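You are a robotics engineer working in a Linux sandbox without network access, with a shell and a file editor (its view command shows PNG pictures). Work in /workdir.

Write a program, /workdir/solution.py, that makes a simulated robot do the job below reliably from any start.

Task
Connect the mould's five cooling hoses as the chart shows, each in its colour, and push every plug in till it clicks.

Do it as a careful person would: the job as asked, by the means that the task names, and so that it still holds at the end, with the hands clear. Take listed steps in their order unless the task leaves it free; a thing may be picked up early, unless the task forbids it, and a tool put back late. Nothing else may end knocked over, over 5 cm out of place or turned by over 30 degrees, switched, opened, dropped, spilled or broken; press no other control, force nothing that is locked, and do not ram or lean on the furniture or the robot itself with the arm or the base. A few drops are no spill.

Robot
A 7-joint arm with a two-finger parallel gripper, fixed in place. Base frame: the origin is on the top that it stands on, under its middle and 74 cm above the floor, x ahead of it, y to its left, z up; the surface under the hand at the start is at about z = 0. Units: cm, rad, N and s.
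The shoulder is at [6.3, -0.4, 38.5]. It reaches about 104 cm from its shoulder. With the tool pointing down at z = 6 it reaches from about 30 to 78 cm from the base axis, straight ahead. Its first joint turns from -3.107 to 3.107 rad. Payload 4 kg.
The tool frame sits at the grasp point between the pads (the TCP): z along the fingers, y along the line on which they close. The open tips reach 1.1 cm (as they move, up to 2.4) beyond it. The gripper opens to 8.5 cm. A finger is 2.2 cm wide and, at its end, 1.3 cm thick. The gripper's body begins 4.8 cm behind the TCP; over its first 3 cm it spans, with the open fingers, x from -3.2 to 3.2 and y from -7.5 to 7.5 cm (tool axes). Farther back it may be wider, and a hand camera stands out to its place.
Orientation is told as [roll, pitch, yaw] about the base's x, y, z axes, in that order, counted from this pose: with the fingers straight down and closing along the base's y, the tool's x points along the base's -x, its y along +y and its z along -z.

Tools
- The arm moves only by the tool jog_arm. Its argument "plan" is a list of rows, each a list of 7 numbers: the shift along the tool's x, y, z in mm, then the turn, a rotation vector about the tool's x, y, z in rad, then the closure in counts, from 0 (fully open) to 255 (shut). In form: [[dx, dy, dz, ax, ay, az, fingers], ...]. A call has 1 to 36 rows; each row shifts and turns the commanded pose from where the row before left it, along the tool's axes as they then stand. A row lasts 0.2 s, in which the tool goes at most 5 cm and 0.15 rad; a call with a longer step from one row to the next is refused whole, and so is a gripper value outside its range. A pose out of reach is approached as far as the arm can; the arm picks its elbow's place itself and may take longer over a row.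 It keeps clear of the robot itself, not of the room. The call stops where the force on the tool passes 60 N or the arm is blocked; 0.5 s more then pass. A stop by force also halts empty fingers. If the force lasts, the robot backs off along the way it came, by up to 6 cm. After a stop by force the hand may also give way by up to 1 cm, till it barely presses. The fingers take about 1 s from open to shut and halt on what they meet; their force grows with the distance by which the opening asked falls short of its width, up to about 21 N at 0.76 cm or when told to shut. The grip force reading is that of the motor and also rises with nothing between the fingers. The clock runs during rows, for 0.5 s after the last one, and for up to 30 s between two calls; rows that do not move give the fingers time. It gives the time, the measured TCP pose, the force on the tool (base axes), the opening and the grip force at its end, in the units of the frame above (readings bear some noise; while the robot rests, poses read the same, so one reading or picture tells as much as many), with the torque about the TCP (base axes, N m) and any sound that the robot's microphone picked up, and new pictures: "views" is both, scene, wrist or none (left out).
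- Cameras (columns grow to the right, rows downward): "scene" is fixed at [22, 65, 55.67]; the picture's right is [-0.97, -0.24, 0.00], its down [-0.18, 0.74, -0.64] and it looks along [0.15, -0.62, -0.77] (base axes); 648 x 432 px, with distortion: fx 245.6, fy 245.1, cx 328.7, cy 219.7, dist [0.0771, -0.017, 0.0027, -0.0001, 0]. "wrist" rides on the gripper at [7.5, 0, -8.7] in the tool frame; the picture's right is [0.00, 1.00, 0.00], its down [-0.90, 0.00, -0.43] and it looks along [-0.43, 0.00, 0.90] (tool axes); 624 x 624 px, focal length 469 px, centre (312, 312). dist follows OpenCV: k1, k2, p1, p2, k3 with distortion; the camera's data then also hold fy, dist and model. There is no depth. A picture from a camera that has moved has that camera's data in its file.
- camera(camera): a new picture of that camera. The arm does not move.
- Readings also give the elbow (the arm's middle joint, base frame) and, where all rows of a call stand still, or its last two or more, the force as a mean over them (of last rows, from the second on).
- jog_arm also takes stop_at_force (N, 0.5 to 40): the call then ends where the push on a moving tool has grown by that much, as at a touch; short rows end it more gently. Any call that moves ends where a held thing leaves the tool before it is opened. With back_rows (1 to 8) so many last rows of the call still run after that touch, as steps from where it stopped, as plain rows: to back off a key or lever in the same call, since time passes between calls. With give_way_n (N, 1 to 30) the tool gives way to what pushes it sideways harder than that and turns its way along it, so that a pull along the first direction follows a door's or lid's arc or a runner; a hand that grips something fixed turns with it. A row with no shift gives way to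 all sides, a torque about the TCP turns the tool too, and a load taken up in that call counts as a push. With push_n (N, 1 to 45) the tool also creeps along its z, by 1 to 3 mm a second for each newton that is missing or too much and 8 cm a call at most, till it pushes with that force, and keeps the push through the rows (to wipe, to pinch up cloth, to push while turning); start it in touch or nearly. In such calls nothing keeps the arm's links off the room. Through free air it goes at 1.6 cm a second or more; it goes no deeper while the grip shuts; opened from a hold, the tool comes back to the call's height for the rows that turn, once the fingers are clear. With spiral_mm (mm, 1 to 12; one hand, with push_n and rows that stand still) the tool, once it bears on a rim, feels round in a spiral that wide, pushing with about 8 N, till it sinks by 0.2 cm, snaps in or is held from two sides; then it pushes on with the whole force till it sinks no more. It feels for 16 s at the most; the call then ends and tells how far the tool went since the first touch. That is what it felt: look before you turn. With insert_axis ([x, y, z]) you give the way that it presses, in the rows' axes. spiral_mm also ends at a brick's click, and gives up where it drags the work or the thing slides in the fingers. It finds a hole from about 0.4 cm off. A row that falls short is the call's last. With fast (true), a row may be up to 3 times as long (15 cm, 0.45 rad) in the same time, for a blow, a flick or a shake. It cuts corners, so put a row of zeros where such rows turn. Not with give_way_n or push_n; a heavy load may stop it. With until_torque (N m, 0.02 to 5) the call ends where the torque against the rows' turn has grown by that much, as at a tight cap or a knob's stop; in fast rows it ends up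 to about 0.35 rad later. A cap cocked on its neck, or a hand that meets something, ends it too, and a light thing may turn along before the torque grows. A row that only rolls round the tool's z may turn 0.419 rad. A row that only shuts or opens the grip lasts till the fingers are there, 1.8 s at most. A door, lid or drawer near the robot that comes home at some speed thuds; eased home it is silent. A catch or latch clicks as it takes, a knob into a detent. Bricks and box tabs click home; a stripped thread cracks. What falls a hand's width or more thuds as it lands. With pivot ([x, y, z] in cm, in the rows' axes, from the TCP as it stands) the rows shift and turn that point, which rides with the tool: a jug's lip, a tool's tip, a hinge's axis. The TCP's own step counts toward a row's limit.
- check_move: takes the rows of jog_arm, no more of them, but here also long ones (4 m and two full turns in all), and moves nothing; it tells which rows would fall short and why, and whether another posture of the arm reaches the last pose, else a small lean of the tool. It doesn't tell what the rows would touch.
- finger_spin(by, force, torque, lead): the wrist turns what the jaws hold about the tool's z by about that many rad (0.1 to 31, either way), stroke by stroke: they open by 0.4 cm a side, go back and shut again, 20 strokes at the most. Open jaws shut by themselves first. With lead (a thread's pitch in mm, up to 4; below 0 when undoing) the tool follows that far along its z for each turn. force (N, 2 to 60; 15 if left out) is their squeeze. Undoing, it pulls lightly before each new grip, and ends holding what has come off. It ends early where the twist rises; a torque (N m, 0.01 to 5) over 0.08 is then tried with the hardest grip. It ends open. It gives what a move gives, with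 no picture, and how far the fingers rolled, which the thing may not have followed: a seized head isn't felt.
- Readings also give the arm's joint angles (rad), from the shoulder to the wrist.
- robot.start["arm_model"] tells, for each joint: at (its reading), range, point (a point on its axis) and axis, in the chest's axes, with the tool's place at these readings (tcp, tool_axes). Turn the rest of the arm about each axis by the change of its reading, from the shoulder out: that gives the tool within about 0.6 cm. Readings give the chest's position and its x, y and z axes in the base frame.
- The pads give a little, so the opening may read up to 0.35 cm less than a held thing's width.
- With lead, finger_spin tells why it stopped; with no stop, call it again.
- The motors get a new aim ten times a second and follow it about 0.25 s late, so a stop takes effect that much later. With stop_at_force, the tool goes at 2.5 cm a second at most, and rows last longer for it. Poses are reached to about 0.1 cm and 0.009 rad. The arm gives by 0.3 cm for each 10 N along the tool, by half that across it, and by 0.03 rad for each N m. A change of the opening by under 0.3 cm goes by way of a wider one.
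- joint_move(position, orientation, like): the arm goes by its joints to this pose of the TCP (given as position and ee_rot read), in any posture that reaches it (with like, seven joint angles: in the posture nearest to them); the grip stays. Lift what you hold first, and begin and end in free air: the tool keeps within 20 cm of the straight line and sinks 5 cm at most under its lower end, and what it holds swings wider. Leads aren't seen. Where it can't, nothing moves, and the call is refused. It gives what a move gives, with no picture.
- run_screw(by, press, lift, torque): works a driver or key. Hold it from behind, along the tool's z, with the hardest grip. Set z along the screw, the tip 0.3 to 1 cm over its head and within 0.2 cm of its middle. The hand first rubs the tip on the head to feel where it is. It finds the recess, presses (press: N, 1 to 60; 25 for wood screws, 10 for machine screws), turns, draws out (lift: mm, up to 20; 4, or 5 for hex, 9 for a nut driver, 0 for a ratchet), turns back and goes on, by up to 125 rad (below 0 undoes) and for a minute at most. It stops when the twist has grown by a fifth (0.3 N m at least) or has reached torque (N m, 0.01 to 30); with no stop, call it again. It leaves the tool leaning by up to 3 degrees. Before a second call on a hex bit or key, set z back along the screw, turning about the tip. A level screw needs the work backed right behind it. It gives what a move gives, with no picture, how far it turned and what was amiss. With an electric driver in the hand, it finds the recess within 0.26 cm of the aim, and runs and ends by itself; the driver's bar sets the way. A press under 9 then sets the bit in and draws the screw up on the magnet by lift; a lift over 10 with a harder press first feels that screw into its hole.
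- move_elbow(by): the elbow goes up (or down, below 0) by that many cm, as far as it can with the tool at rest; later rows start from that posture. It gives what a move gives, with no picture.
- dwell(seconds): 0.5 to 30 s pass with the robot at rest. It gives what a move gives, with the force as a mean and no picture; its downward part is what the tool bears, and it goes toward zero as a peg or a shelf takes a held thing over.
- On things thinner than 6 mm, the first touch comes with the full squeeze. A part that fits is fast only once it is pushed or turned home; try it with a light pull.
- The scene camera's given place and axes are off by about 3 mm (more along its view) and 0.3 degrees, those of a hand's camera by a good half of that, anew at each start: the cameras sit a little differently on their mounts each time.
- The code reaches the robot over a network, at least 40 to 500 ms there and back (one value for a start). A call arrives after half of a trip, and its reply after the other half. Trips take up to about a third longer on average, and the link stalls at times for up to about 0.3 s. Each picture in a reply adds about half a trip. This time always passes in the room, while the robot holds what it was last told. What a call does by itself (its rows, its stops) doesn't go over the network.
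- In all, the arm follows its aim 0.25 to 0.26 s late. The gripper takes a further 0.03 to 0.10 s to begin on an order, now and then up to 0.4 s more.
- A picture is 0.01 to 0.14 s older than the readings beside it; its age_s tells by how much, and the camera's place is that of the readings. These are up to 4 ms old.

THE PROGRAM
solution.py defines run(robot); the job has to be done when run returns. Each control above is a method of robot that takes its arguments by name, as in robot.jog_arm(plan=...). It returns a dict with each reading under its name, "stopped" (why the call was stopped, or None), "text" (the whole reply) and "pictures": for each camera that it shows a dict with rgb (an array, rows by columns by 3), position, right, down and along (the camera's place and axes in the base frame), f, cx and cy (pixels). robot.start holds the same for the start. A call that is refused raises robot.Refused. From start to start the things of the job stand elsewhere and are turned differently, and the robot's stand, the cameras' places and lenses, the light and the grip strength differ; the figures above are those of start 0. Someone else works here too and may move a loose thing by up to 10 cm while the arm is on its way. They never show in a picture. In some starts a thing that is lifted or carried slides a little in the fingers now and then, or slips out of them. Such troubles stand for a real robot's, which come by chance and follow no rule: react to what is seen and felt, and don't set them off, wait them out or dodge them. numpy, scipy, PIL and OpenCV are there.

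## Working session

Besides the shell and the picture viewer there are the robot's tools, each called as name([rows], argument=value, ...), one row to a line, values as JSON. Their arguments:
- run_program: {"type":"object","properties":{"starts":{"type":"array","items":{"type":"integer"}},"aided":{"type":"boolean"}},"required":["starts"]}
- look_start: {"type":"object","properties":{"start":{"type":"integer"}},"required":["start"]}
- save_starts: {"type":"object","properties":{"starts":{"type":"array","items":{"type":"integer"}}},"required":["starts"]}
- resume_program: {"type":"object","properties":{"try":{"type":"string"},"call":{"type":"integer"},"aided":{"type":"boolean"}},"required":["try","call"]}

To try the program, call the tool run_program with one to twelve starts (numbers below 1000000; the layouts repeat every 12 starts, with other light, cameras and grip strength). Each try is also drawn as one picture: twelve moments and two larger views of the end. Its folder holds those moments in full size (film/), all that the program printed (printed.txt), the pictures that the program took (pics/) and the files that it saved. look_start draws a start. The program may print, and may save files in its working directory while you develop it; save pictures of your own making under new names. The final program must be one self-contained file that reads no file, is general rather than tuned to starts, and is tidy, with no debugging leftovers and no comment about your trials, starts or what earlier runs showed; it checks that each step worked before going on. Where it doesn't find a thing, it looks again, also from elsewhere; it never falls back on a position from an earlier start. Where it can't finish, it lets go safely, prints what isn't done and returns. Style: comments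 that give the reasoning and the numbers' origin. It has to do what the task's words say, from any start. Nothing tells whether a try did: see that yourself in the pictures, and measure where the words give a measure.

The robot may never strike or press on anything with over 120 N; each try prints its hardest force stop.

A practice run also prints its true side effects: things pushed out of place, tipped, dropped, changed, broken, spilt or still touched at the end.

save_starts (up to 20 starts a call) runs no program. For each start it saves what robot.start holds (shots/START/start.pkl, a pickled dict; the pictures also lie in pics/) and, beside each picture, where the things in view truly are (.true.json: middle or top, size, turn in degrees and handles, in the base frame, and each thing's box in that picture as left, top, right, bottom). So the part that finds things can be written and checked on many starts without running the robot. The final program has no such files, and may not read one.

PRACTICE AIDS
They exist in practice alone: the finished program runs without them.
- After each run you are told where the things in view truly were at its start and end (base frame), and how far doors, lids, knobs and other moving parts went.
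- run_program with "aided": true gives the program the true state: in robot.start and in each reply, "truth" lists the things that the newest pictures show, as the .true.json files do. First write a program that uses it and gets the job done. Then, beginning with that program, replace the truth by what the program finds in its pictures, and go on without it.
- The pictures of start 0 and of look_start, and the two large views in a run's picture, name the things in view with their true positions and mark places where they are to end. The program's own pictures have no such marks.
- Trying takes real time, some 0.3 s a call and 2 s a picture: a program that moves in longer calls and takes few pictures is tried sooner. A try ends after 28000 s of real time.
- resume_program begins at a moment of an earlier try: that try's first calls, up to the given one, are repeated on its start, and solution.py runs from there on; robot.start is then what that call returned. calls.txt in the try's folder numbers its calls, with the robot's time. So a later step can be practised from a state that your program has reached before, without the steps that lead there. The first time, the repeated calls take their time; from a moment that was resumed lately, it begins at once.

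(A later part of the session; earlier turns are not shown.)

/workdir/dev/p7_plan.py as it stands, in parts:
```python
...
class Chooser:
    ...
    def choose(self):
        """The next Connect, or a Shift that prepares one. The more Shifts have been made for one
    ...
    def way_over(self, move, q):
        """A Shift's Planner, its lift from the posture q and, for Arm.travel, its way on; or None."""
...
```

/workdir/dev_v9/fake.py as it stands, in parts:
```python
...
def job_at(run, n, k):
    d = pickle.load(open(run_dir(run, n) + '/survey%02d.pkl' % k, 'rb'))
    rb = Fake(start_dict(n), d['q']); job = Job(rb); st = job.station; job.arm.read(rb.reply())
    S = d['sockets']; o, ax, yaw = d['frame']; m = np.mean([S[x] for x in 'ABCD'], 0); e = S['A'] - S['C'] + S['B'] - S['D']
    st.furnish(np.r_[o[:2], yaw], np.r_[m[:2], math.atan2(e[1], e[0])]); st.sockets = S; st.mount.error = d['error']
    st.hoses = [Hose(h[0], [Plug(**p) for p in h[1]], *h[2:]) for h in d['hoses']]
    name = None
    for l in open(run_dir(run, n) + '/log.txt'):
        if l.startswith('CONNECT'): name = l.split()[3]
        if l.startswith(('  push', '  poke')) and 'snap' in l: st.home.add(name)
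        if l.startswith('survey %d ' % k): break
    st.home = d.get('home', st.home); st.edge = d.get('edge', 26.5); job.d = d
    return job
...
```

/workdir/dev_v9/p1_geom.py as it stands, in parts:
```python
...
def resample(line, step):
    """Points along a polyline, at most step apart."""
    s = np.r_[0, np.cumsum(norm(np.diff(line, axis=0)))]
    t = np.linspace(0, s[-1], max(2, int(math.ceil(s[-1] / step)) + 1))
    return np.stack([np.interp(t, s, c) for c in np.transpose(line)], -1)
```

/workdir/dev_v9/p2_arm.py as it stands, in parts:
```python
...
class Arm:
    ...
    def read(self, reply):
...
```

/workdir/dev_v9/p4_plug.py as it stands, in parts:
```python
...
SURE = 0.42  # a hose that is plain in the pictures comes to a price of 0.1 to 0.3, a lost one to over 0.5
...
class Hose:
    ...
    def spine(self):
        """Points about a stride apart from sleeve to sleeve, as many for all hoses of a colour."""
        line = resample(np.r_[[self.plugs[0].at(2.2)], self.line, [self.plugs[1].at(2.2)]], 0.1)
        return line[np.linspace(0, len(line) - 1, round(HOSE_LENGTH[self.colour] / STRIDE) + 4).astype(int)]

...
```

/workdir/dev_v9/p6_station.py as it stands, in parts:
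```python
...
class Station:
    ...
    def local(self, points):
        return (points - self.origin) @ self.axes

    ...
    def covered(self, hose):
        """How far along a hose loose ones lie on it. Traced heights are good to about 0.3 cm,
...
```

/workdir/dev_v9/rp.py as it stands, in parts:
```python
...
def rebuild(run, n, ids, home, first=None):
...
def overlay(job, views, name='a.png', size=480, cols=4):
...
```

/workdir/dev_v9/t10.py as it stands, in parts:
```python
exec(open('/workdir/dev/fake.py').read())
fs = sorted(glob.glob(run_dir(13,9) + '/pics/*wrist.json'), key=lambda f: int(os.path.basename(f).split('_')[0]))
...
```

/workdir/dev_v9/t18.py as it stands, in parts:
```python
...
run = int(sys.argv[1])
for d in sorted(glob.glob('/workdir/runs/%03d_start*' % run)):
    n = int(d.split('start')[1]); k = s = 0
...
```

View /workdir/runs/045_start127/film.png

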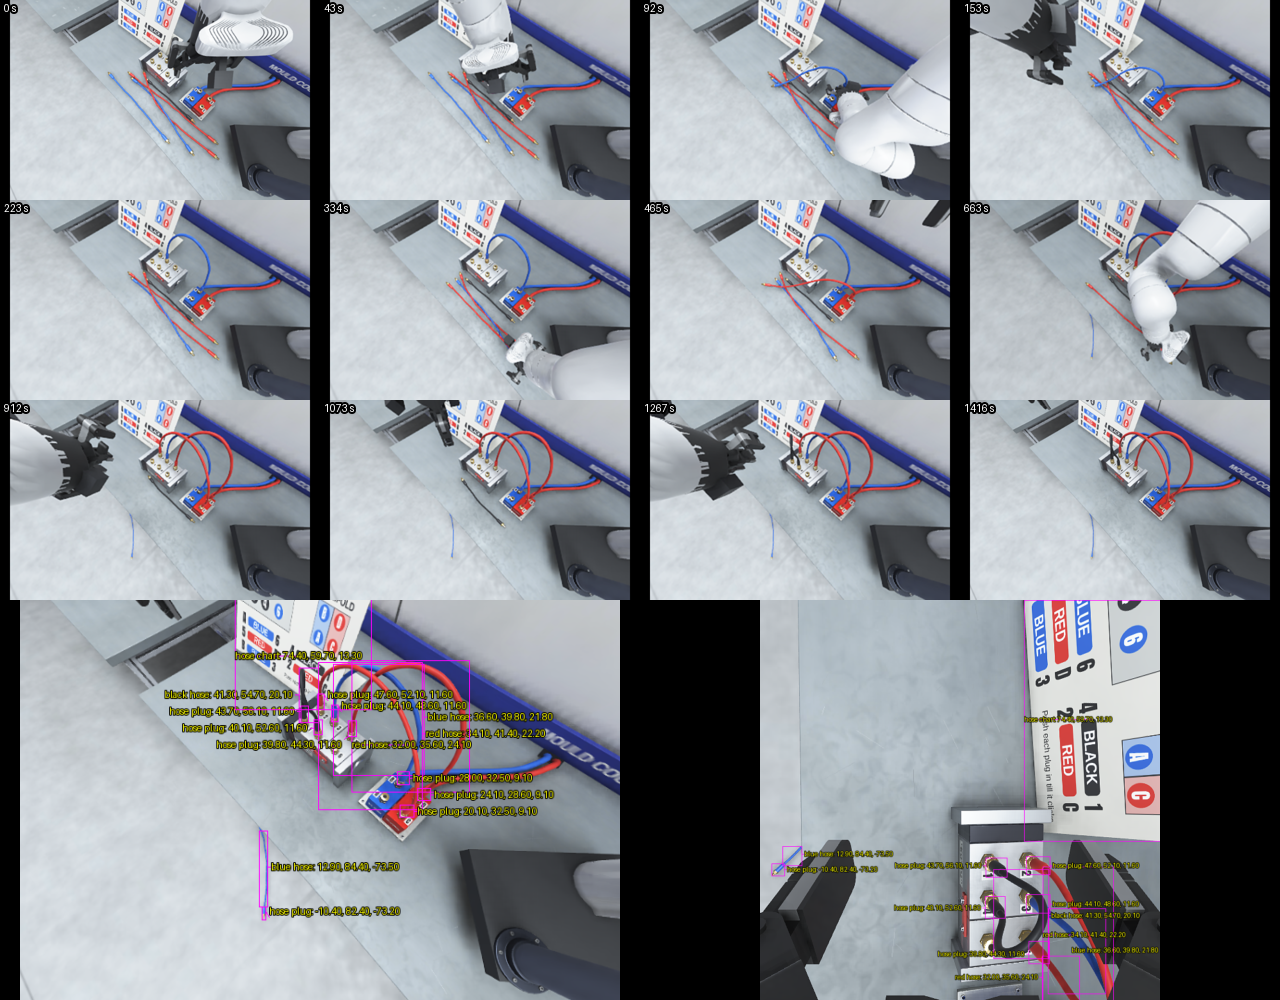

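save_starts(starts=[124,127])

```text
shots/124: start.pkl, pics/000_scene.true.json, pics/000_wrist.true.json
shots/127: start.pkl, pics/000_scene.true.json, pics/000_wrist.true.json
```

```bash
cd /workdir; export OMP_NUM_THREADS=1; cat > /tmp/g.py <<'E'
import sys; sys.argv = sys.argv[:1]
exec(open('/workdir/dev/rp.py').read())
job, views = rebuild(45, 127, [221,224,227,230], 'B3D5'); st = job.station
overlay(job, views[:3], size=480, cols=3)
print('edge', st.edge, [(h.colour, np.unique(np.round(st.covered(h), 0))) for h in st.hoses])
for h in st.hoses:
    if not h.seated: print(h.colour, st.local(h.spine()[::5]).round(0)[:, :2].tolist())
move = job.chooser.choose(); print(type(move).__name__, move.hose.colour, st.local(move.hold.p))
way = job.chooser.way_over(move, move.hold.q); print('lift', way[1] @ st.axes)
E
python3 /tmp/g.py 2>&1 | tail -14
```

```text
    red 0.24 [-45  14   1] 0.60 [ 8 10  1] 0.91 top 1
    blue 0.37 B 3 top 26
    blue 0.22 [-39  20   1] 0.76 [ 7 14  1] 0.87 top 1
    black 0.23 [-28   9   1] 0.73 [3 9 1] 0.80 top 1
edge 24.18588952385433 [('red', array([], dtype=float64)), ('red', array([22., 23., 24., 25., 26., 39., 40., 41., 42.])), ('blue', array([], dtype=float64)), ('blue', array([17., 18., 19., 34., 35., 36.])), ('black', array([], dtype=float64))]
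red [[-45.0, 14.0], [-37.0, 15.0], [-30.0, 16.0], [-23.0, 16.0], [-15.0, 16.0], [-8.0, 15.0], [-0.0, 14.0], [6.0, 11.0]]
blue [[-39.0, 20.0], [-32.0, 18.0], [-25.0, 17.0], [-17.0, 15.0], [-10.0, 15.0], [-3.0, 15.0], [5.0, 14.0]]
black [[-28.0, 9.0], [-20.0, 9.0], [-13.0, 9.0], [-5.0, 9.0], [2.0, 9.0]]
  prove red 1 2 least 9.3 risk 2.9 total 9.3
  shift red price 0.8 2.3 turn 7 rise 36 [-42.64  13.93   2.73] -> [-28.95  14.     3.01] haul 1 [39.9 -0.  31.9] extra 2.0 tilt 0.70
  shift red price 0.9 2.5 turn 8 rise 36 [-41.12  14.14   2.73] -> [-41.45  20.     3.01] haul 2 [38.4 -0.  46.4] extra 0.3 tilt 0.70
  shift red price 0.9 2.4 turn 6 rise 36 [-36.67  14.76   2.73] -> [-36.95  17.     3.01] haul 5 [33.9  0.  41.9] extra 0.3 tilt 0.70
Shift red [-36.67  14.76   2.73]
lift [ 0.  0. 36.]
```

View /workdir/v/a.png

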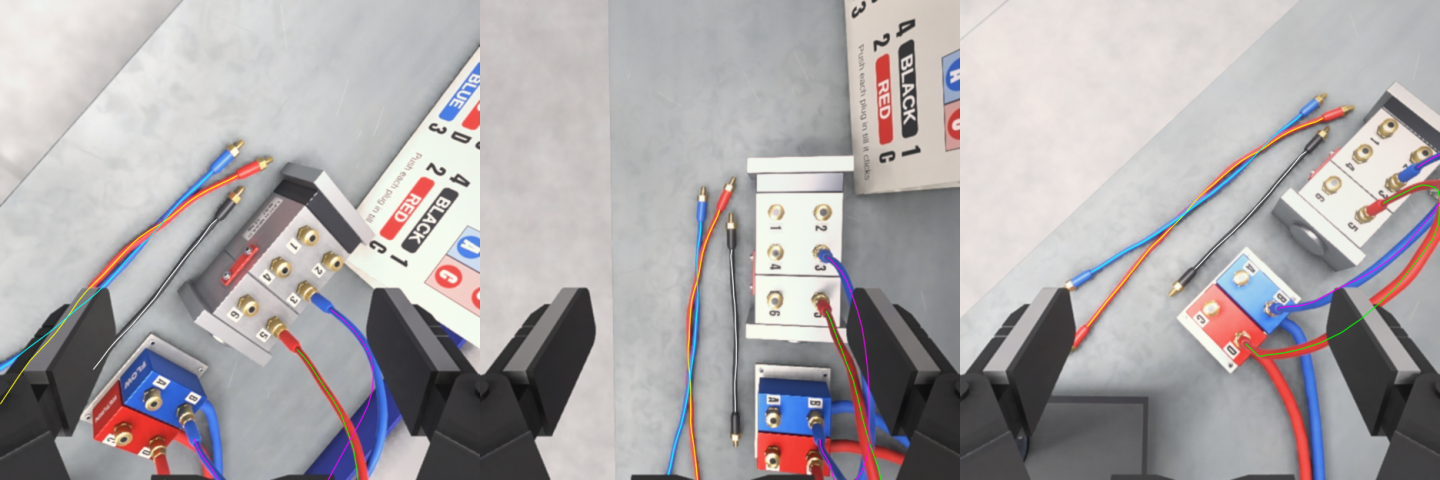

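```bash
cd /workdir; export OMP_NUM_THREADS=1; cat > /tmp/h.py <<'E'
exec(open('/workdir/dev/fake.py').read())
import sys
def rel(st):
    out = []; L = [h for h in st.hoses if not h.seated and h.price < SURE + .1]
    nm = lambda h: h.colour[::3][:1].replace('b', 'k' if h.colour == 'black' else 'b') + '%.0f' % st.local(h.spine())[:, 1].mean()
    for i, a in enumerate(L):
        for b in L[i + 1:]:
            A, B = resample(a.spine(), .3), resample(b.spine(), .3); d, j = cKDTree(A[:, :2]).query(B[:, :2]); k = np.flatnonzero(d < .4)
            for g in np.split(k, np.flatnonzero(np.diff(k) > 8) + 1) if len(k) else ():
                dz = (B[g, 2] - A[j[g], 2]).mean(); t, u = (b, a) if dz > 0 else (a, b)
                out.append('%s/%s@%.0f(%.1f)' % (nm(t), nm(u), st.local(B[g])[:, 0].mean(), abs(dz)))
    return ' '.join(out)
run = int(sys.argv[1])
for d in sorted(glob.glob('/workdir/runs/%03d_start*' % run), key=lambda d: int(d.split('start')[1]) % 12):
    n = int(d.split('start')[1]); k = 0; last = ''
    print('L%d' % (n % 12), rel(job_at(run, n, 1).station), end='  ==> ')
    for l in open(d + '/log.txt'):
        if l.startswith('survey '): k = int(l.split()[1])
        if l.startswith('  shift'): last = l
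        if l.startswith('SHIFT') and 'haul' in last:
            st = job_at(run, n, k).station; print('[%s haul %s: %s]' % (''.join(sorted(st.home)), l.split()[1], rel(st) if k > 1 else '='), end=' ')
    print()
E
python3 /tmp/h.py 41
```

```text
L0 b24/r23@-24(0.3) b24/b18@-33(0.5)  ==> [ haul blue: =] [35BD haul red: b23/r23@-19(0.4)] 
L1 r13/r17@-20(0.6) r17/b22@1(1.3) r17/b21@2(0.8) b21/b22@1(0.5)  ==> [5D haul blue: r17/b22@1(1.6) r17/b21@2(0.7) b21/b22@-0(1.1)] [5D haul blue: r14/b22@4(0.7) b20/b22@-3(0.1)] [35BD haul red: b15/r12@1(0.4)] 
L2 r12/b14@-19(0.5) b14/r16@-3(0.6)  ==> [35BD haul red: r16/b14@-3(0.1)] 
L3 k8/b8@-9(0.4)  ==> [235BCD haul blue: k8/b8@-9(0.6)] 
L4 b12/r13@-7(0.6) b12/k10@-1(0.1)  ==> [35BD haul red: b12/r13@-7(0.6) b12/k10@-2(0.4)] 
L5 r12/r12@-10(1.1) r12/b10@-8(1.0) b10/r12@-7(0.5) b10/k8@3(0.0)  ==> [35BD haul red: b11/r12@-7(0.6) k8/b11@4(0.1)] [35BD haul red: r13/b10@-13(0.3) k8/b10@3(0.5)] [235BCD haul blue: k8/b10@4(0.7)] 
L6 k12/r13@-13(0.3) k12/b17@-23(0.7)  ==> [35BD haul red: k13/r13@-13(0.2) k13/b17@-23(0.4)] 
L7 r14/r11@-1(1.0) r14/b16@-6(0.1) b16/r14@-19(0.6)  ==> [3B haul red: r14/r11@-1(0.9) b16/r14@-20(0.7) r14/b16@-5(0.7)] [35BD haul red: b16/r15@-22(0.4) r15/b16@-7(0.2)] 
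L8 r20/b20@-3(0.7) r10/k9@-17(0.1)  ==> [35BD haul red: k9/r10@-17(0.2)] 
L9   ==> 
L10   ==> 
L11 b7/r11@-0(5.2) b7/r15@-2(2.8) b7/k8@1(7.2)  ==> [ haul blue: =] 
```

```bash
cd /workdir; ls; ls dev; wc -l dev/p*.py
```

```text
__pycache__
dev
dev_v1
dev_v2
dev_v3
dev_v4
dev_v5
dev_v6
dev_v7
dev_v8
dev_v9
final_v1.py
final_v2.py
final_v3.py
pics
runs
shots
solution.py
start0
v
base0.py
chk.py
cl.sh
crop.py
dbg.py
e1.py
e2.py
e3.py
e4.py
e5.py
e6.py
e7.py
e8.py
e9.py
ed.py
exp.py
fake.py
falls.pkl
kin.py
lg.sh
mk.sh
mont.py
o.py
off.py
p1_geom.py
p2_arm.py
p3_view.py
p4_plug.py
p5_hold.py
p6_station.py
p7_plan.py
p8_job.py
rp.py
sm.sh
st.py
station.pkl
strip.py
sv.py
t1.py
t10.py
t11.py
t12.py
t13.py
t14.py
t15.py
t16.py
t17.py
t18.py
t19.py
t2.py
t20.py
t21.py
t22.py
t23.py
t24.py
t25.py
t26.py
t27.py
t28.py
t3.py
t4.py
t5.py
t6.py
t7.py
t8.py
t9.py
u.py
x1.py
   124 dev/p1_geom.py
   395 dev/p2_arm.py
   228 dev/p3_view.py
   399 dev/p4_plug.py
    75 dev/p5_hold.py
   210 dev/p6_station.py
   378 dev/p7_plan.py
   295 dev/p8_job.py
  2104 total
```

```bash
cd /workdir; cat dev/p7*.py
```

```text
# ---------------------------------------------------------------- choosing the next move

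DEPTH = PLUG_LENGTH - HEX_END  # of a seated nipple
# A plug to take and the socket for it. risk is the part of the price that moving the hose first could save.
Connect = namedtuple("Connect", "price risk hose end name hold lean")
# A hose to take at one Pose, lift by rise and lay down at another; descent holds the poses
# by which the hand comes down.
Shift = namedtuple("Shift", "price hose hold rise descent drop tether")


def reachable(planner, p, R, price):
    """Postures for poses that the hand can come to along its fingers, their pose's index and price."""
    kin = planner.kin
    q, owner = kin.postures(p, R) if len(p) else (np.zeros((0, 7)), np.zeros(0, int))
    if not len(q):
        return q, owner, price[owner]
    steps, good = kin.slide(q, (p - 7 * R[:, :, 2])[owner], R[owner])
    good &= (kin.room_to_limits(q) > 0.12) & (planner.gaps(steps[:, -1])[0] > 0.8)
    return q[good], owner[good], (price[owner] + kin.strain(q))[good]


def distinct(q, price, count):
    """The indices of the cheapest postures that aren't much alike."""
    kept = []
    for i in np.argsort(price):
        if len(kept) < count and np.isfinite(price[i]) and all(norm(q[i] - q[k]) > 0.6 for k in kept):
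            kept.append(i)
    return kept


def way_in(planner, hold):
    """For Arm.travel: the way to 7 cm short of a hold."""
    return lambda start: planner.route(start, hold.p[None] - 7 * hold.R[:, 2], hold.R[None], near=hold.q)


class Carriage:
    """The ways in which a plug, held so, can be brought upright before its socket.

    legs holds for each way the postures to go through, prices their prices, and falls the
    direction in which the hose will then leave the socket."""

    def __init__(self, station, hose, end, name, held):
        far, mouth, kin = hose.plugs[1 - end], station.sockets[name], station.arm.kin
        # The short hose hangs clear of the bench from its first plug; the long ones drag their tails.
        hangs = not hose.seated and HOSE_LENGTH[hose.colour] < 30
        reach = HOSE_LENGTH[hose.colour] - 3 if hose.seated else np.inf
        self.planner = station.planner(PLUG_GRIP, hose, held, Tether(far.back, reach, 0.1 if hangs else 1.0))
        side = np.radians(np.arange(15, 166, 15))  # where the hand stands; the front is at 90 degrees
        R = stood_up(held, station.yaw + side + math.pi)
        tip, outward = held.at(PLUG_LENGTH), heading(station.yaw + side)
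        if hangs:  # it falls to where its plug last leant: make that in front of the mould, off the hand
            falls = heading(station.yaw + np.radians(np.where(side < 1.5, 128, 52)))
        else:
            falls = unit((far.back - mouth) * [1, 1, 0]) + 0 * outward
        # A hose that leaves on the hand's side comes to lie on the fingers; a whole arch rises above them.
        apart = np.arccos(np.clip(dot(outward, falls), -1, 1))
        price = 2.5 * np.maximum(0, 1.5 - apart) + 6 * np.maximum(0, 0.7 - apart)
        price *= 0.4 if hose.seated else 1.0
        price += 0.8 * np.abs(side - math.pi / 2) + self.tightness(mouth - R @ tip, R)
        clear = np.flatnonzero(np.isfinite(price))
        q, owner, price = reachable(self.planner, (mouth - R @ tip)[clear], R[clear], price[clear])
        owner, legs, good = clear[owner], [], True
        # The plug is measured again 7 cm before the socket, where its hose doesn't hide it.
        stops = [(mouth + 2 * UP + 7 * outward, R)]
        if hangs:
            stops.append((mouth + 8 * UP + 10 * outward, spin(0.55 * np.cross(UP, falls)) @ R))
        for at, R in stops if len(q) else ():
            steps, reached = kin.slide(q, (at - R @ tip)[owner], R[owner])
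            q, good = steps[:, -1], good & reached & (self.planner.gaps(steps)[0].min(1) > 0.3)
            legs.insert(0, q)
        self.legs = np.stack(legs, 1)[good] if legs else np.zeros((0, 1, 7))
        self.prices, self.falls = (price[good], falls[owner[good]]) if legs else (price, falls[:0])

    def tightness(self, p, R):
        """A price for what is near the hand as it pushes the plug in and leaves it."""
        balls, room = np.r_[finger_balls(READY), HAND_BALLS], self.planner.room
        stops = np.stack([p - DEPTH * UP, p + UP, p + UP - 3.5 * R[:, :, 2], p + UP - 7 * R[:, :, 2]], 1)
        centres = place(balls, stops, R[:, None])
        hard = (room.clearance(centres, balls[:, 3]) + 0.6 * (balls[:, 3] < 0.7)).min((1, 2))
        soft = room.hose_gap(centres, balls[:, 3]).min((1, 2))
        return np.where(hard > 0.3, 2 * np.maximum(0, 0.8 - hard) + 0.8 * np.maximum(0, 1 - soft), np.inf)

    def route(self, start):
        return self.planner.plan(start, self.legs[:, 0], self.prices)

    def start(self, q):
        """The lift from the posture in which the plug is taken and the Route from there, or None."""
        lift = self.planner.way_out(q, 9, UP)
        route = lift and self.route(lift[1])
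        return route and (lift[0], route)


class Chooser:
    """Weighs what can be done next. Whatever it gives has a clear way from beginning to end."""

    def __init__(self, station):
        self.station, self.kin = station, station.arm.kin
        self.misses = []  # (what, where) of the holds tried since a plug was last seated
        self.catches = Counter()  # by colour, how often a hose didn't come along

    def missed(self, what, point):
        """How often a hold near this point has been tried in vain."""
        return sum(norm(point - where) < 2 for kind, where in self.misses if kind == what)

    def choose(self):
        """The next Connect, or a Shift that prepares one. The more Shifts have been made for one
        plug, the poorer a hold is accepted."""
        station = self.station
        # A hose that has held back three times is trapped, and isn't forced.
        trapped = [colour for colour in COLOURS if self.catches[colour] >= 3]
        due = [(hose, names) for hose, names in station.due() if hose.colour not in trapped]
        if not due:
            raise Stuck(f"a {trapped[0]} hose is trapped" if trapped else "the next hose isn't to be seen")
        shifts = sum(kind == "shift" for kind, _ in self.misses)
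        # A loose hose on the blocks would be caught under the arches.
        for hose in station.hoses if len(station.home) % 2 == 0 and shifts < 3 else ():
            if not hose.seated and hose.price < SURE + 0.1 and hose.colour not in trapped:
                move = station.astray(hose) and self.shift(hose)
                if move:
                    return move
        best = self.connect(due)
        move = best and shifts < 2 and self.hampered(best.hose) and self.shift(best.hose)
        if move:
            return move
        if best is None or best.risk > 3.5 + 1.5 * shifts:
            hoses = {id(hose): hose for hose, _ in due}.values()
            move = min(filter(None, map(self.shift, hoses)), key=lambda move: move.price, default=None)
            if move and (best is None or move.price + 1 < best.risk):
                return move
        if best is None:
            raise Stuck("no plug can be reached")
        return best

    def hampered(self, hose):
        """Whether a hose had better be laid anew. The tail of a curled one may fall any way, and
        one that lies under another would lift that onto its arch."""
        crossings = self.station.covered(hose)
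        if hose.seated:  # no more than 20 cm of a tail can be drawn out
            return min(crossings, default=0) > HOSE_LENGTH[hose.colour] - 18
        return hose.curled or bool(crossings)

    # Seating a plug.

    def connect(self, due):
        """The cheapest Connect, or None. Ways are worked out only as long as they can still win."""
        plans, best = [], None
        for hose, names in due:
            # The tail of a hose that is begun mustn't be mixed up with a plug of its twin.
            twins = [line[0] for line in self.station.undone()].count(hose.colour) > 1
            if hose.price < (SURE + 0.05 if hose.seated and twins else SURE + 0.2):
                plans += [plan for end in range(hose.seated, 2) if hose.plugs[end].score > 0
                          for plan in self.holds_for(hose, end, names)]
        planner = self.station.planner(READY)
        for least, plan, carriage in sorted(plans, key=lambda entry: entry[0])[:24]:
            if best and least > best.price - 0.5:
                break
            start = carriage.start(plan.hold.q)
            log('  prove', plan.hose.colour, plan.end, plan.name, 'least %.1f risk %.1f' % (least, plan.risk), start and 'total %.1f' % (plan.price + start[1].price))
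            if start and (best is None or plan.price + start[1].price < best.price):
                if way_in(planner, plan.hold)(self.station.arm.q):
                    best = plan._replace(price=plan.price + start[1].price)
        return best

    def holds_for(self, hose, end, names):
        """For good holds on a plug: the least whole price, the Connect without its way, the Carriage."""
        station, plug = self.station, hose.plugs[end]
        p, R, price, lean = plug_holds(station.room(hose, plug.at(2.7)), plug)
        # At the edge of the arm's reach, a socket may be served at one lean alone.
        tried = (np.arange(len(p)) < 24) | (rank_in_cell(np.degrees(lean)[:, None]) < 8)
        p, R, lean = p[tried], R[tried], lean[tried]
        q, owner, price = reachable(station.planner(READY), p, R, price[tried])
        price = price + 3.0 * self.missed("connect", plug.at(2.7)) + 6 * max(0.0, hose.price - 0.35)
        for name in names if len(q) else ():
            extra, least, carriages = self.aftermath(hose, end, name, names), np.full(len(q), np.inf), {}
            for value in np.unique(lean[owner]):
                some = np.flatnonzero(lean[owner] == value)
                held = plug.in_tool(p[owner[some[0]]], R[owner[some[0]]])  # alike for all holds of a lean
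                carriage = carriages[value] = Carriage(station, hose, end, name, held)
                if len(carriage.legs):
                    least[some] = (0.6 * norm(q[some, None] - carriage.legs[:, 0]) + carriage.prices).min(1)
            for i in distinct(q, price + least, 7):
                k = owner[i]
                hold = Pose(p[k], R[k], q[i])
                plan = Connect(price[i] + extra, price[i] + 0.3 * extra, hose, end, name, hold, lean[k])
                yield plan.price + least[i], plan, carriages[lean[k]]

    def prospect(self, room, plug):
        """The price of the best hold that the arm would have on a plug; 6 if it had none."""
        p, R, price, _ = plug_holds(room, plug, LEANS[[0, 3, 5]], ROLLS[:24:2])
        return min([6.0, *reachable(self.station.planner(READY), p[:5], R[:5], price[:5])[2]])

    def aftermath(self, hose, end, name, names):
        """A price for what seating a hose's first plug does to its tail and to other hoses."""
        if hose.seated:
            return 0.0
        station, far, mouth = self.station, hose.plugs[1 - end], self.station.sockets[name]
        price = 4.0 * self.hampered(hose)
        if HOSE_LENGTH[hose.colour] < 30:
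            # Its sockets are neighbours: a plug in the nearer stands between the arm and the other.
            return price + 1.5 * any(norm(mouth) < norm(station.sockets[other]) for other in names)
        # A tail that has to be pushed may buckle and end anywhere; one that is drawn follows.
        way, along = (far.back - mouth) * [1, 1, 0], unit((far.back - hose.plugs[end].back) * [1, 1, 0])
        price += 0.25 * max(0.0, TAIL[hose.colour][0] - way @ along - 3)
        tail = drooping(seated(hose.colour, name, station.sockets), unit(way)).plugs[1]
        over_edge = max(0.0, station.local(tail.at(PLUG_LENGTH))[1] - station.edge - 1)
        return price + 0.6 * self.prospect(station.room(hose), tail) + 0.7 * over_edge

    # Moving a hose so that its plugs lie free.

    def layings(self, hose):
        """(price, turn, Hose) for the best places to lay a hose down, the cheapest first.

        A hose with a seated plug is swung round that plug, a loose one is laid along the bench."""
        station, room, spine = self.station, self.station.room(hose), hose.spine()
        flat = station.tidy(hose)
        if hose.seated:
            pivot = hose.plugs[0].back
            way = unit((spine[round(hose.shown * (len(spine) - 1))] - pivot) * [1, 1, 0])
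            shape = hose if flat else drooping(hose.plugs[0], way)
            now = wrap(bearing(way) - station.yaw - math.pi / 2)  # counted from the front
            turns = np.radians(np.arange(-78, 79, 6)) - now
            motions = [(turn, pivot) for turn in turns if abs(turn) > 0.08 or not flat]
        else:
            middle, length = len(spine) // 2, HOSE_LENGTH[hose.colour]
            pivot = spine[middle] * [1, 1, 0]
            way = unit(((spine[-1] - spine[0]) if flat else spine[middle + 1] - spine[middle - 1]) * [1, 1, 0])
            ends = [Plug(hose.colour, pivot + 0.8 * UP + sign * length / 2 * way, sign * way) for sign in (-1, 1)]
            shape = hose if flat else guessed(ends)
            square = wrap(2 * (station.yaw - bearing(way))) / 2
            turns = (0, 0.15, -0.15) if flat else (0, math.pi)
            # Lanes 3 cm apart, a hose and a finger, between the blocks' front and the bench's edge.
            motions = [(square + turn, station.world((u, v, 0))) for turn in turns
                       for u in (-18, -11, -4) for v in (11, 14, 17, 20, 23)]
        rated = []
        for turn, at in motions:
            new = shape.moved(at - spin(UP * turn) @ pivot, spin(UP * turn))
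            v = station.local(new.body()[:, :3])[:, 1]
            price = 0.03 * new.plugs[1].apart(shape.plugs[1]) + max(0.0, v.max() - station.edge + 1)
            if not hose.seated:  # an end may land 7 cm to a side, and nothing would keep it on the bench
                price += 0.5 * max(0.0, 9 - v.min()) + 0.2 * max(0.0, v.max() - station.edge + 8)
            for plug in new.plugs[hose.seated:] if price < 6 else ():
                # It won't land exactly there, so the places to either side count too.
                for side in (-1.5, 0, 1.5):
                    near = plug.moved(side * square_to(plug.axis)[0], np.eye(3))
                    offers = plug_holds(room, near, LEANS[[0, 3]], ROLLS[:24:3])[2]
                    price += min([6.0, *offers]) / 5 / (2 - hose.seated)
            rated.append((price, turn, new))
        best = []
        for price, turn, new in sorted(rated, key=lambda entry: entry[0]):
            if len(best) >= 8 and price > best[0][0]:
                break
            price += 0.4 * np.mean([self.prospect(room, plug) for plug in new.plugs[hose.seated:]])
            best = sorted(best + [(price, turn, new)], key=lambda entry: entry[0])
        return best

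    def pinches(self, hose, prices):
        """The best holds on a hose, given a price for each point of its spine: poses, prices, points."""
        spine, room = hose.spine(), self.station.room(hose)
        usable = np.arange(6 * hose.seated, round(hose.shown * (len(spine) - 1)) + (1 if hose.shown == 1 else -1))
        # A thin hose turns to fit the pads, so they may be set askew to keep the hand off a block.
        index, sign, askew = (grid.ravel() for grid in np.meshgrid(usable, (-1, 1), (0, -0.5, 0.5)))
        axes = sign[:, None] * (spin(askew[:, None] * UP) @ hose.tangents()[index, :, None])[..., 0]
        p, R, which, lean, depth = holds(room, spine[index], axes, LEANS[[0, 3, 5]], ROLLS[:24:3], 1.5)
        index = index[which]
        price = crowding(room, p, R) + prices[index] + np.abs(askew[which]) + 0.5 * lean
        price += 3 * self.missed("shift", p)
        # A traced hose may lie 1 cm lower than it seems; the pads should reach past it even so.
        lower = np.clip(spine[index, 2] - HOSE_RADIUS, 0, 1) * -R[:, 2, 2] / np.cos(lean)
        price += 3 * np.maximum(0, 0.25 + lower - depth)
        order = [i for i in np.argsort(price) if price[i] < np.inf][:400]
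        return p[order], R[order], price[order], index[order]

    def shift(self, hose):
        """The best Shift for a hose, or None. Near the ends of the arm's reach few pinches will do,
        so if the handiest give nothing, all are tried."""
        return self.shift_among(hose, 24) or self.shift_among(hose, 400)

    def shift_among(self, hose, count):
        """The best Shift by one of the count cheapest pinches on each half of a hose, or None.

        A loose hose that doesn't lie tidily is hauled: taken near one end, drawn up till it hangs
        free, and laid down lengthwise like a rope. Any other is carried much as it lies."""
        station, spine = self.station, hose.spine()
        room, planner = station.room(hose), station.planner(READY)
        hauled = not hose.seated and not station.tidy(hose)
        along = STRIDE * np.arange(len(spine))
        to_end = np.minimum(along, along[::-1])
        # The farther from the pinch, the more a plug lags behind.
        lag = along[::-1] if hose.seated else 0.6 * (to_end.max() - to_end)
        if hose.shown * (len(spine) - 1) < 6 * hose.seated + 2:
            return None
        # To come out from under another hose, it is taken well away from the crossing.
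        crossings, price = station.covered(hose), 0.2 * np.abs(to_end - 7) if hauled else 0.15 * lag
        if crossings and hose.seated:
            price = price + 6 * (along > min(crossings) - 7)
        elif crossings:
            price = price + 3 * ramp(np.abs(along[:, None] - crossings).min(1), 25, 5)
        p, R, price, index = self.pinches(hose, price)
        moves = []
        for worth, turn, new in self.layings(hose)[:6 if hauled else 4] if len(p) else ():
            turns = carrying(hose.tangents()[index], new.tangents()[index]) if hauled else spin(UP * turn)
            p1, R1 = new.spine()[index] + (turns @ (p - spine[index])[..., None])[..., 0], turns @ R
            p1[:, 2] = np.maximum(p1[:, 2], 1.1 - place(finger_balls(READY), 0 * p1, R1)[..., 2].min(1))
            total = price + np.minimum(crowding(room, p1 + UP, R1), 9) + 1.5 * hauled * norm(turn_between(R, R1))
            best = np.argsort(total)
            best = best[rank_in_cell(2 * index[best, None] > len(spine)) < count]
            q, owner, total = reachable(planner, p[best], R[best], total[best])
            if not len(q):
                continue
            owner = best[owner]
            steps, good = self.kin.slide(q, p1[owner], R1[owner])
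            good &= planner.gaps(steps[:, -1])[0] > 0
            for k in distinct(q, np.where(good, total, np.inf), 12 if hauled else 5):
                i, drop = owner[k], Pose(p1[owner[k]], R1[owner[k]], steps[k, -1])
                tail = min(lag[index[i]], 22 if crossings else 15)
                rise, tether = self.leeway(hose, p[i], along[index[i]], tail)
                if hauled:
                    descent, extra = self.descent(hose, index[i], new, drop)
                else:
                    descent, extra = [(drop.p + min(rise, 10) * UP, drop.R)], 0.0
                hold = Pose(p[i], R[i], q[k])
                move = Shift(worth + 0.3 * total[k] + extra, hose, hold, rise, descent, drop, tether)
                if move.price < min([np.inf] + [other.price for other in moves]):
                    if self.way_over(move, q[k]) and way_in(planner, move.hold)(station.arm.q):
                        log('  shift', hose.colour, 'price %.1f %.1f' % (worth, total[k]), 'turn %.0f rise %.0f' % (math.degrees(norm(turn_between(R[i], R1[i]))), rise), station.local(p[i]), '->', station.local(p1[i]), *['haul', index[i], (descent[0][0] - drop.p) @ station.axes, 'extra %.1f tilt %.2f' % (extra, norm(turn_between(descent[0][1], drop.R)))] * hauled)
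                        moves.append(move)
                        break
            if moves and not hauled:
                break
        return moves[-1] if moves else None

    def leeway(self, hose, p, along, tail):
        """A Shift's rise and Tether, for a pinch at p that is so far along the hose and has a tail beyond it."""
        if not hose.seated:
            # 5 cm clear the other hoses. One that lies on it would be lifted and thrown aside, unless
            # the end beyond has slid out from under it first. The first 12 cm of a lift draw in
            # little, and 36 cm is about as high as the arm gets at the mould's far end.
            length = HOSE_LENGTH[hose.colour] + 2 * 2.2  # of the spine; a plug's tip is 3.2 cm beyond it
            beyond = [3.2 + (length - at if at > along else at) for at in self.station.covered(hose)]
            return min(12 + max(beyond), 36.0) if beyond else 5.0, Tether(p, np.inf, 0.0)
        # A tail droops by 0.6 of its length. From behind the blocks, it has to pass over them.
        rise = max(5.0, 3 + 0.6 * tail, self.station.astray(hose) * (ARCH_TOP - p[2]))
        tether = Tether(hose.plugs[0].back, along - 4, 1.0)
        while rise > 4 and norm(p + rise * UP - tether.point) > tether.reach:
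            rise -= 1
        return rise, tether

    def descent(self, hose, i, new, drop):
        """A Shift's descent for a hose that is hauled by its spine's point i, and a price for it."""
        spine, forth = hose.spine(), new.tangents()[i] * (-1 if 2 * i > len(hose.spine()) else 1)
        to_tip = STRIDE * np.where(np.arange(len(spine)) < i, i, len(spine) - 1 - i) + 3  # on each point's side
        # Held level, the long side hangs 10 cm out, and its tip 5 cm short of its length down.
        # Tilted up, it arches farther out, which spares the arm's reach; so does going less high.
        tilt, lower = (grid.ravel() for grid in np.meshgrid([0.0, 0.35, 0.7], np.arange(0, 24, 4)))
        out, hang = 10 + 8 * tilt, to_tip.max() - 5 - 8 * tilt
        p = drop.p + np.maximum(0, to_tip.max() - out)[:, None] * forth
        R = spin(tilt[:, None] * np.cross(forth, UP)) @ drop.R
        # What lies on or behind the blocks must be drawn over them, or over the arch that it rests on.
        hurdle = np.maximum(spine[:, 2], 10 * (self.station.local(spine)[:, 1] < 3))
        taut = np.sqrt(np.maximum(0, (to_tip + 2) ** 2 - norm((spine - p[:, None])[..., :2]) ** 2))
        height = np.maximum(hang + 3, ((hurdle + taut - drop.p[2]) * (hurdle > 5)).max(1)) - lower
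        reached = self.kin.slide(drop.q, p + height[:, None] * UP, R)[1]
        price = np.where(reached, 0.1 * lower + 0.5 * tilt, np.inf)
        k = price.argmin()
        top, touch = p[k] + height[k] * UP, p[k] + min(height[k], hang[k]) * UP
        return [(top, R[k]), (touch, R[k]), (drop.p + 6 * UP, drop.R)], price[k]

    def way_over(self, move, q):
        """A Shift's Planner, its lift from the posture q and, for Arm.travel, its way on; or None."""
        planner, (p, R) = self.station.planner(HOSE_GRIP, move.hose, tether=move.tether), move.descent[0]

        def find(start):
            return planner.route(start, p[None], R[None], near=move.drop.q)

        lift = planner.way_out(q, move.rise, UP)
        return lift and find(lift[1]) and (planner, lift[0], find)
```

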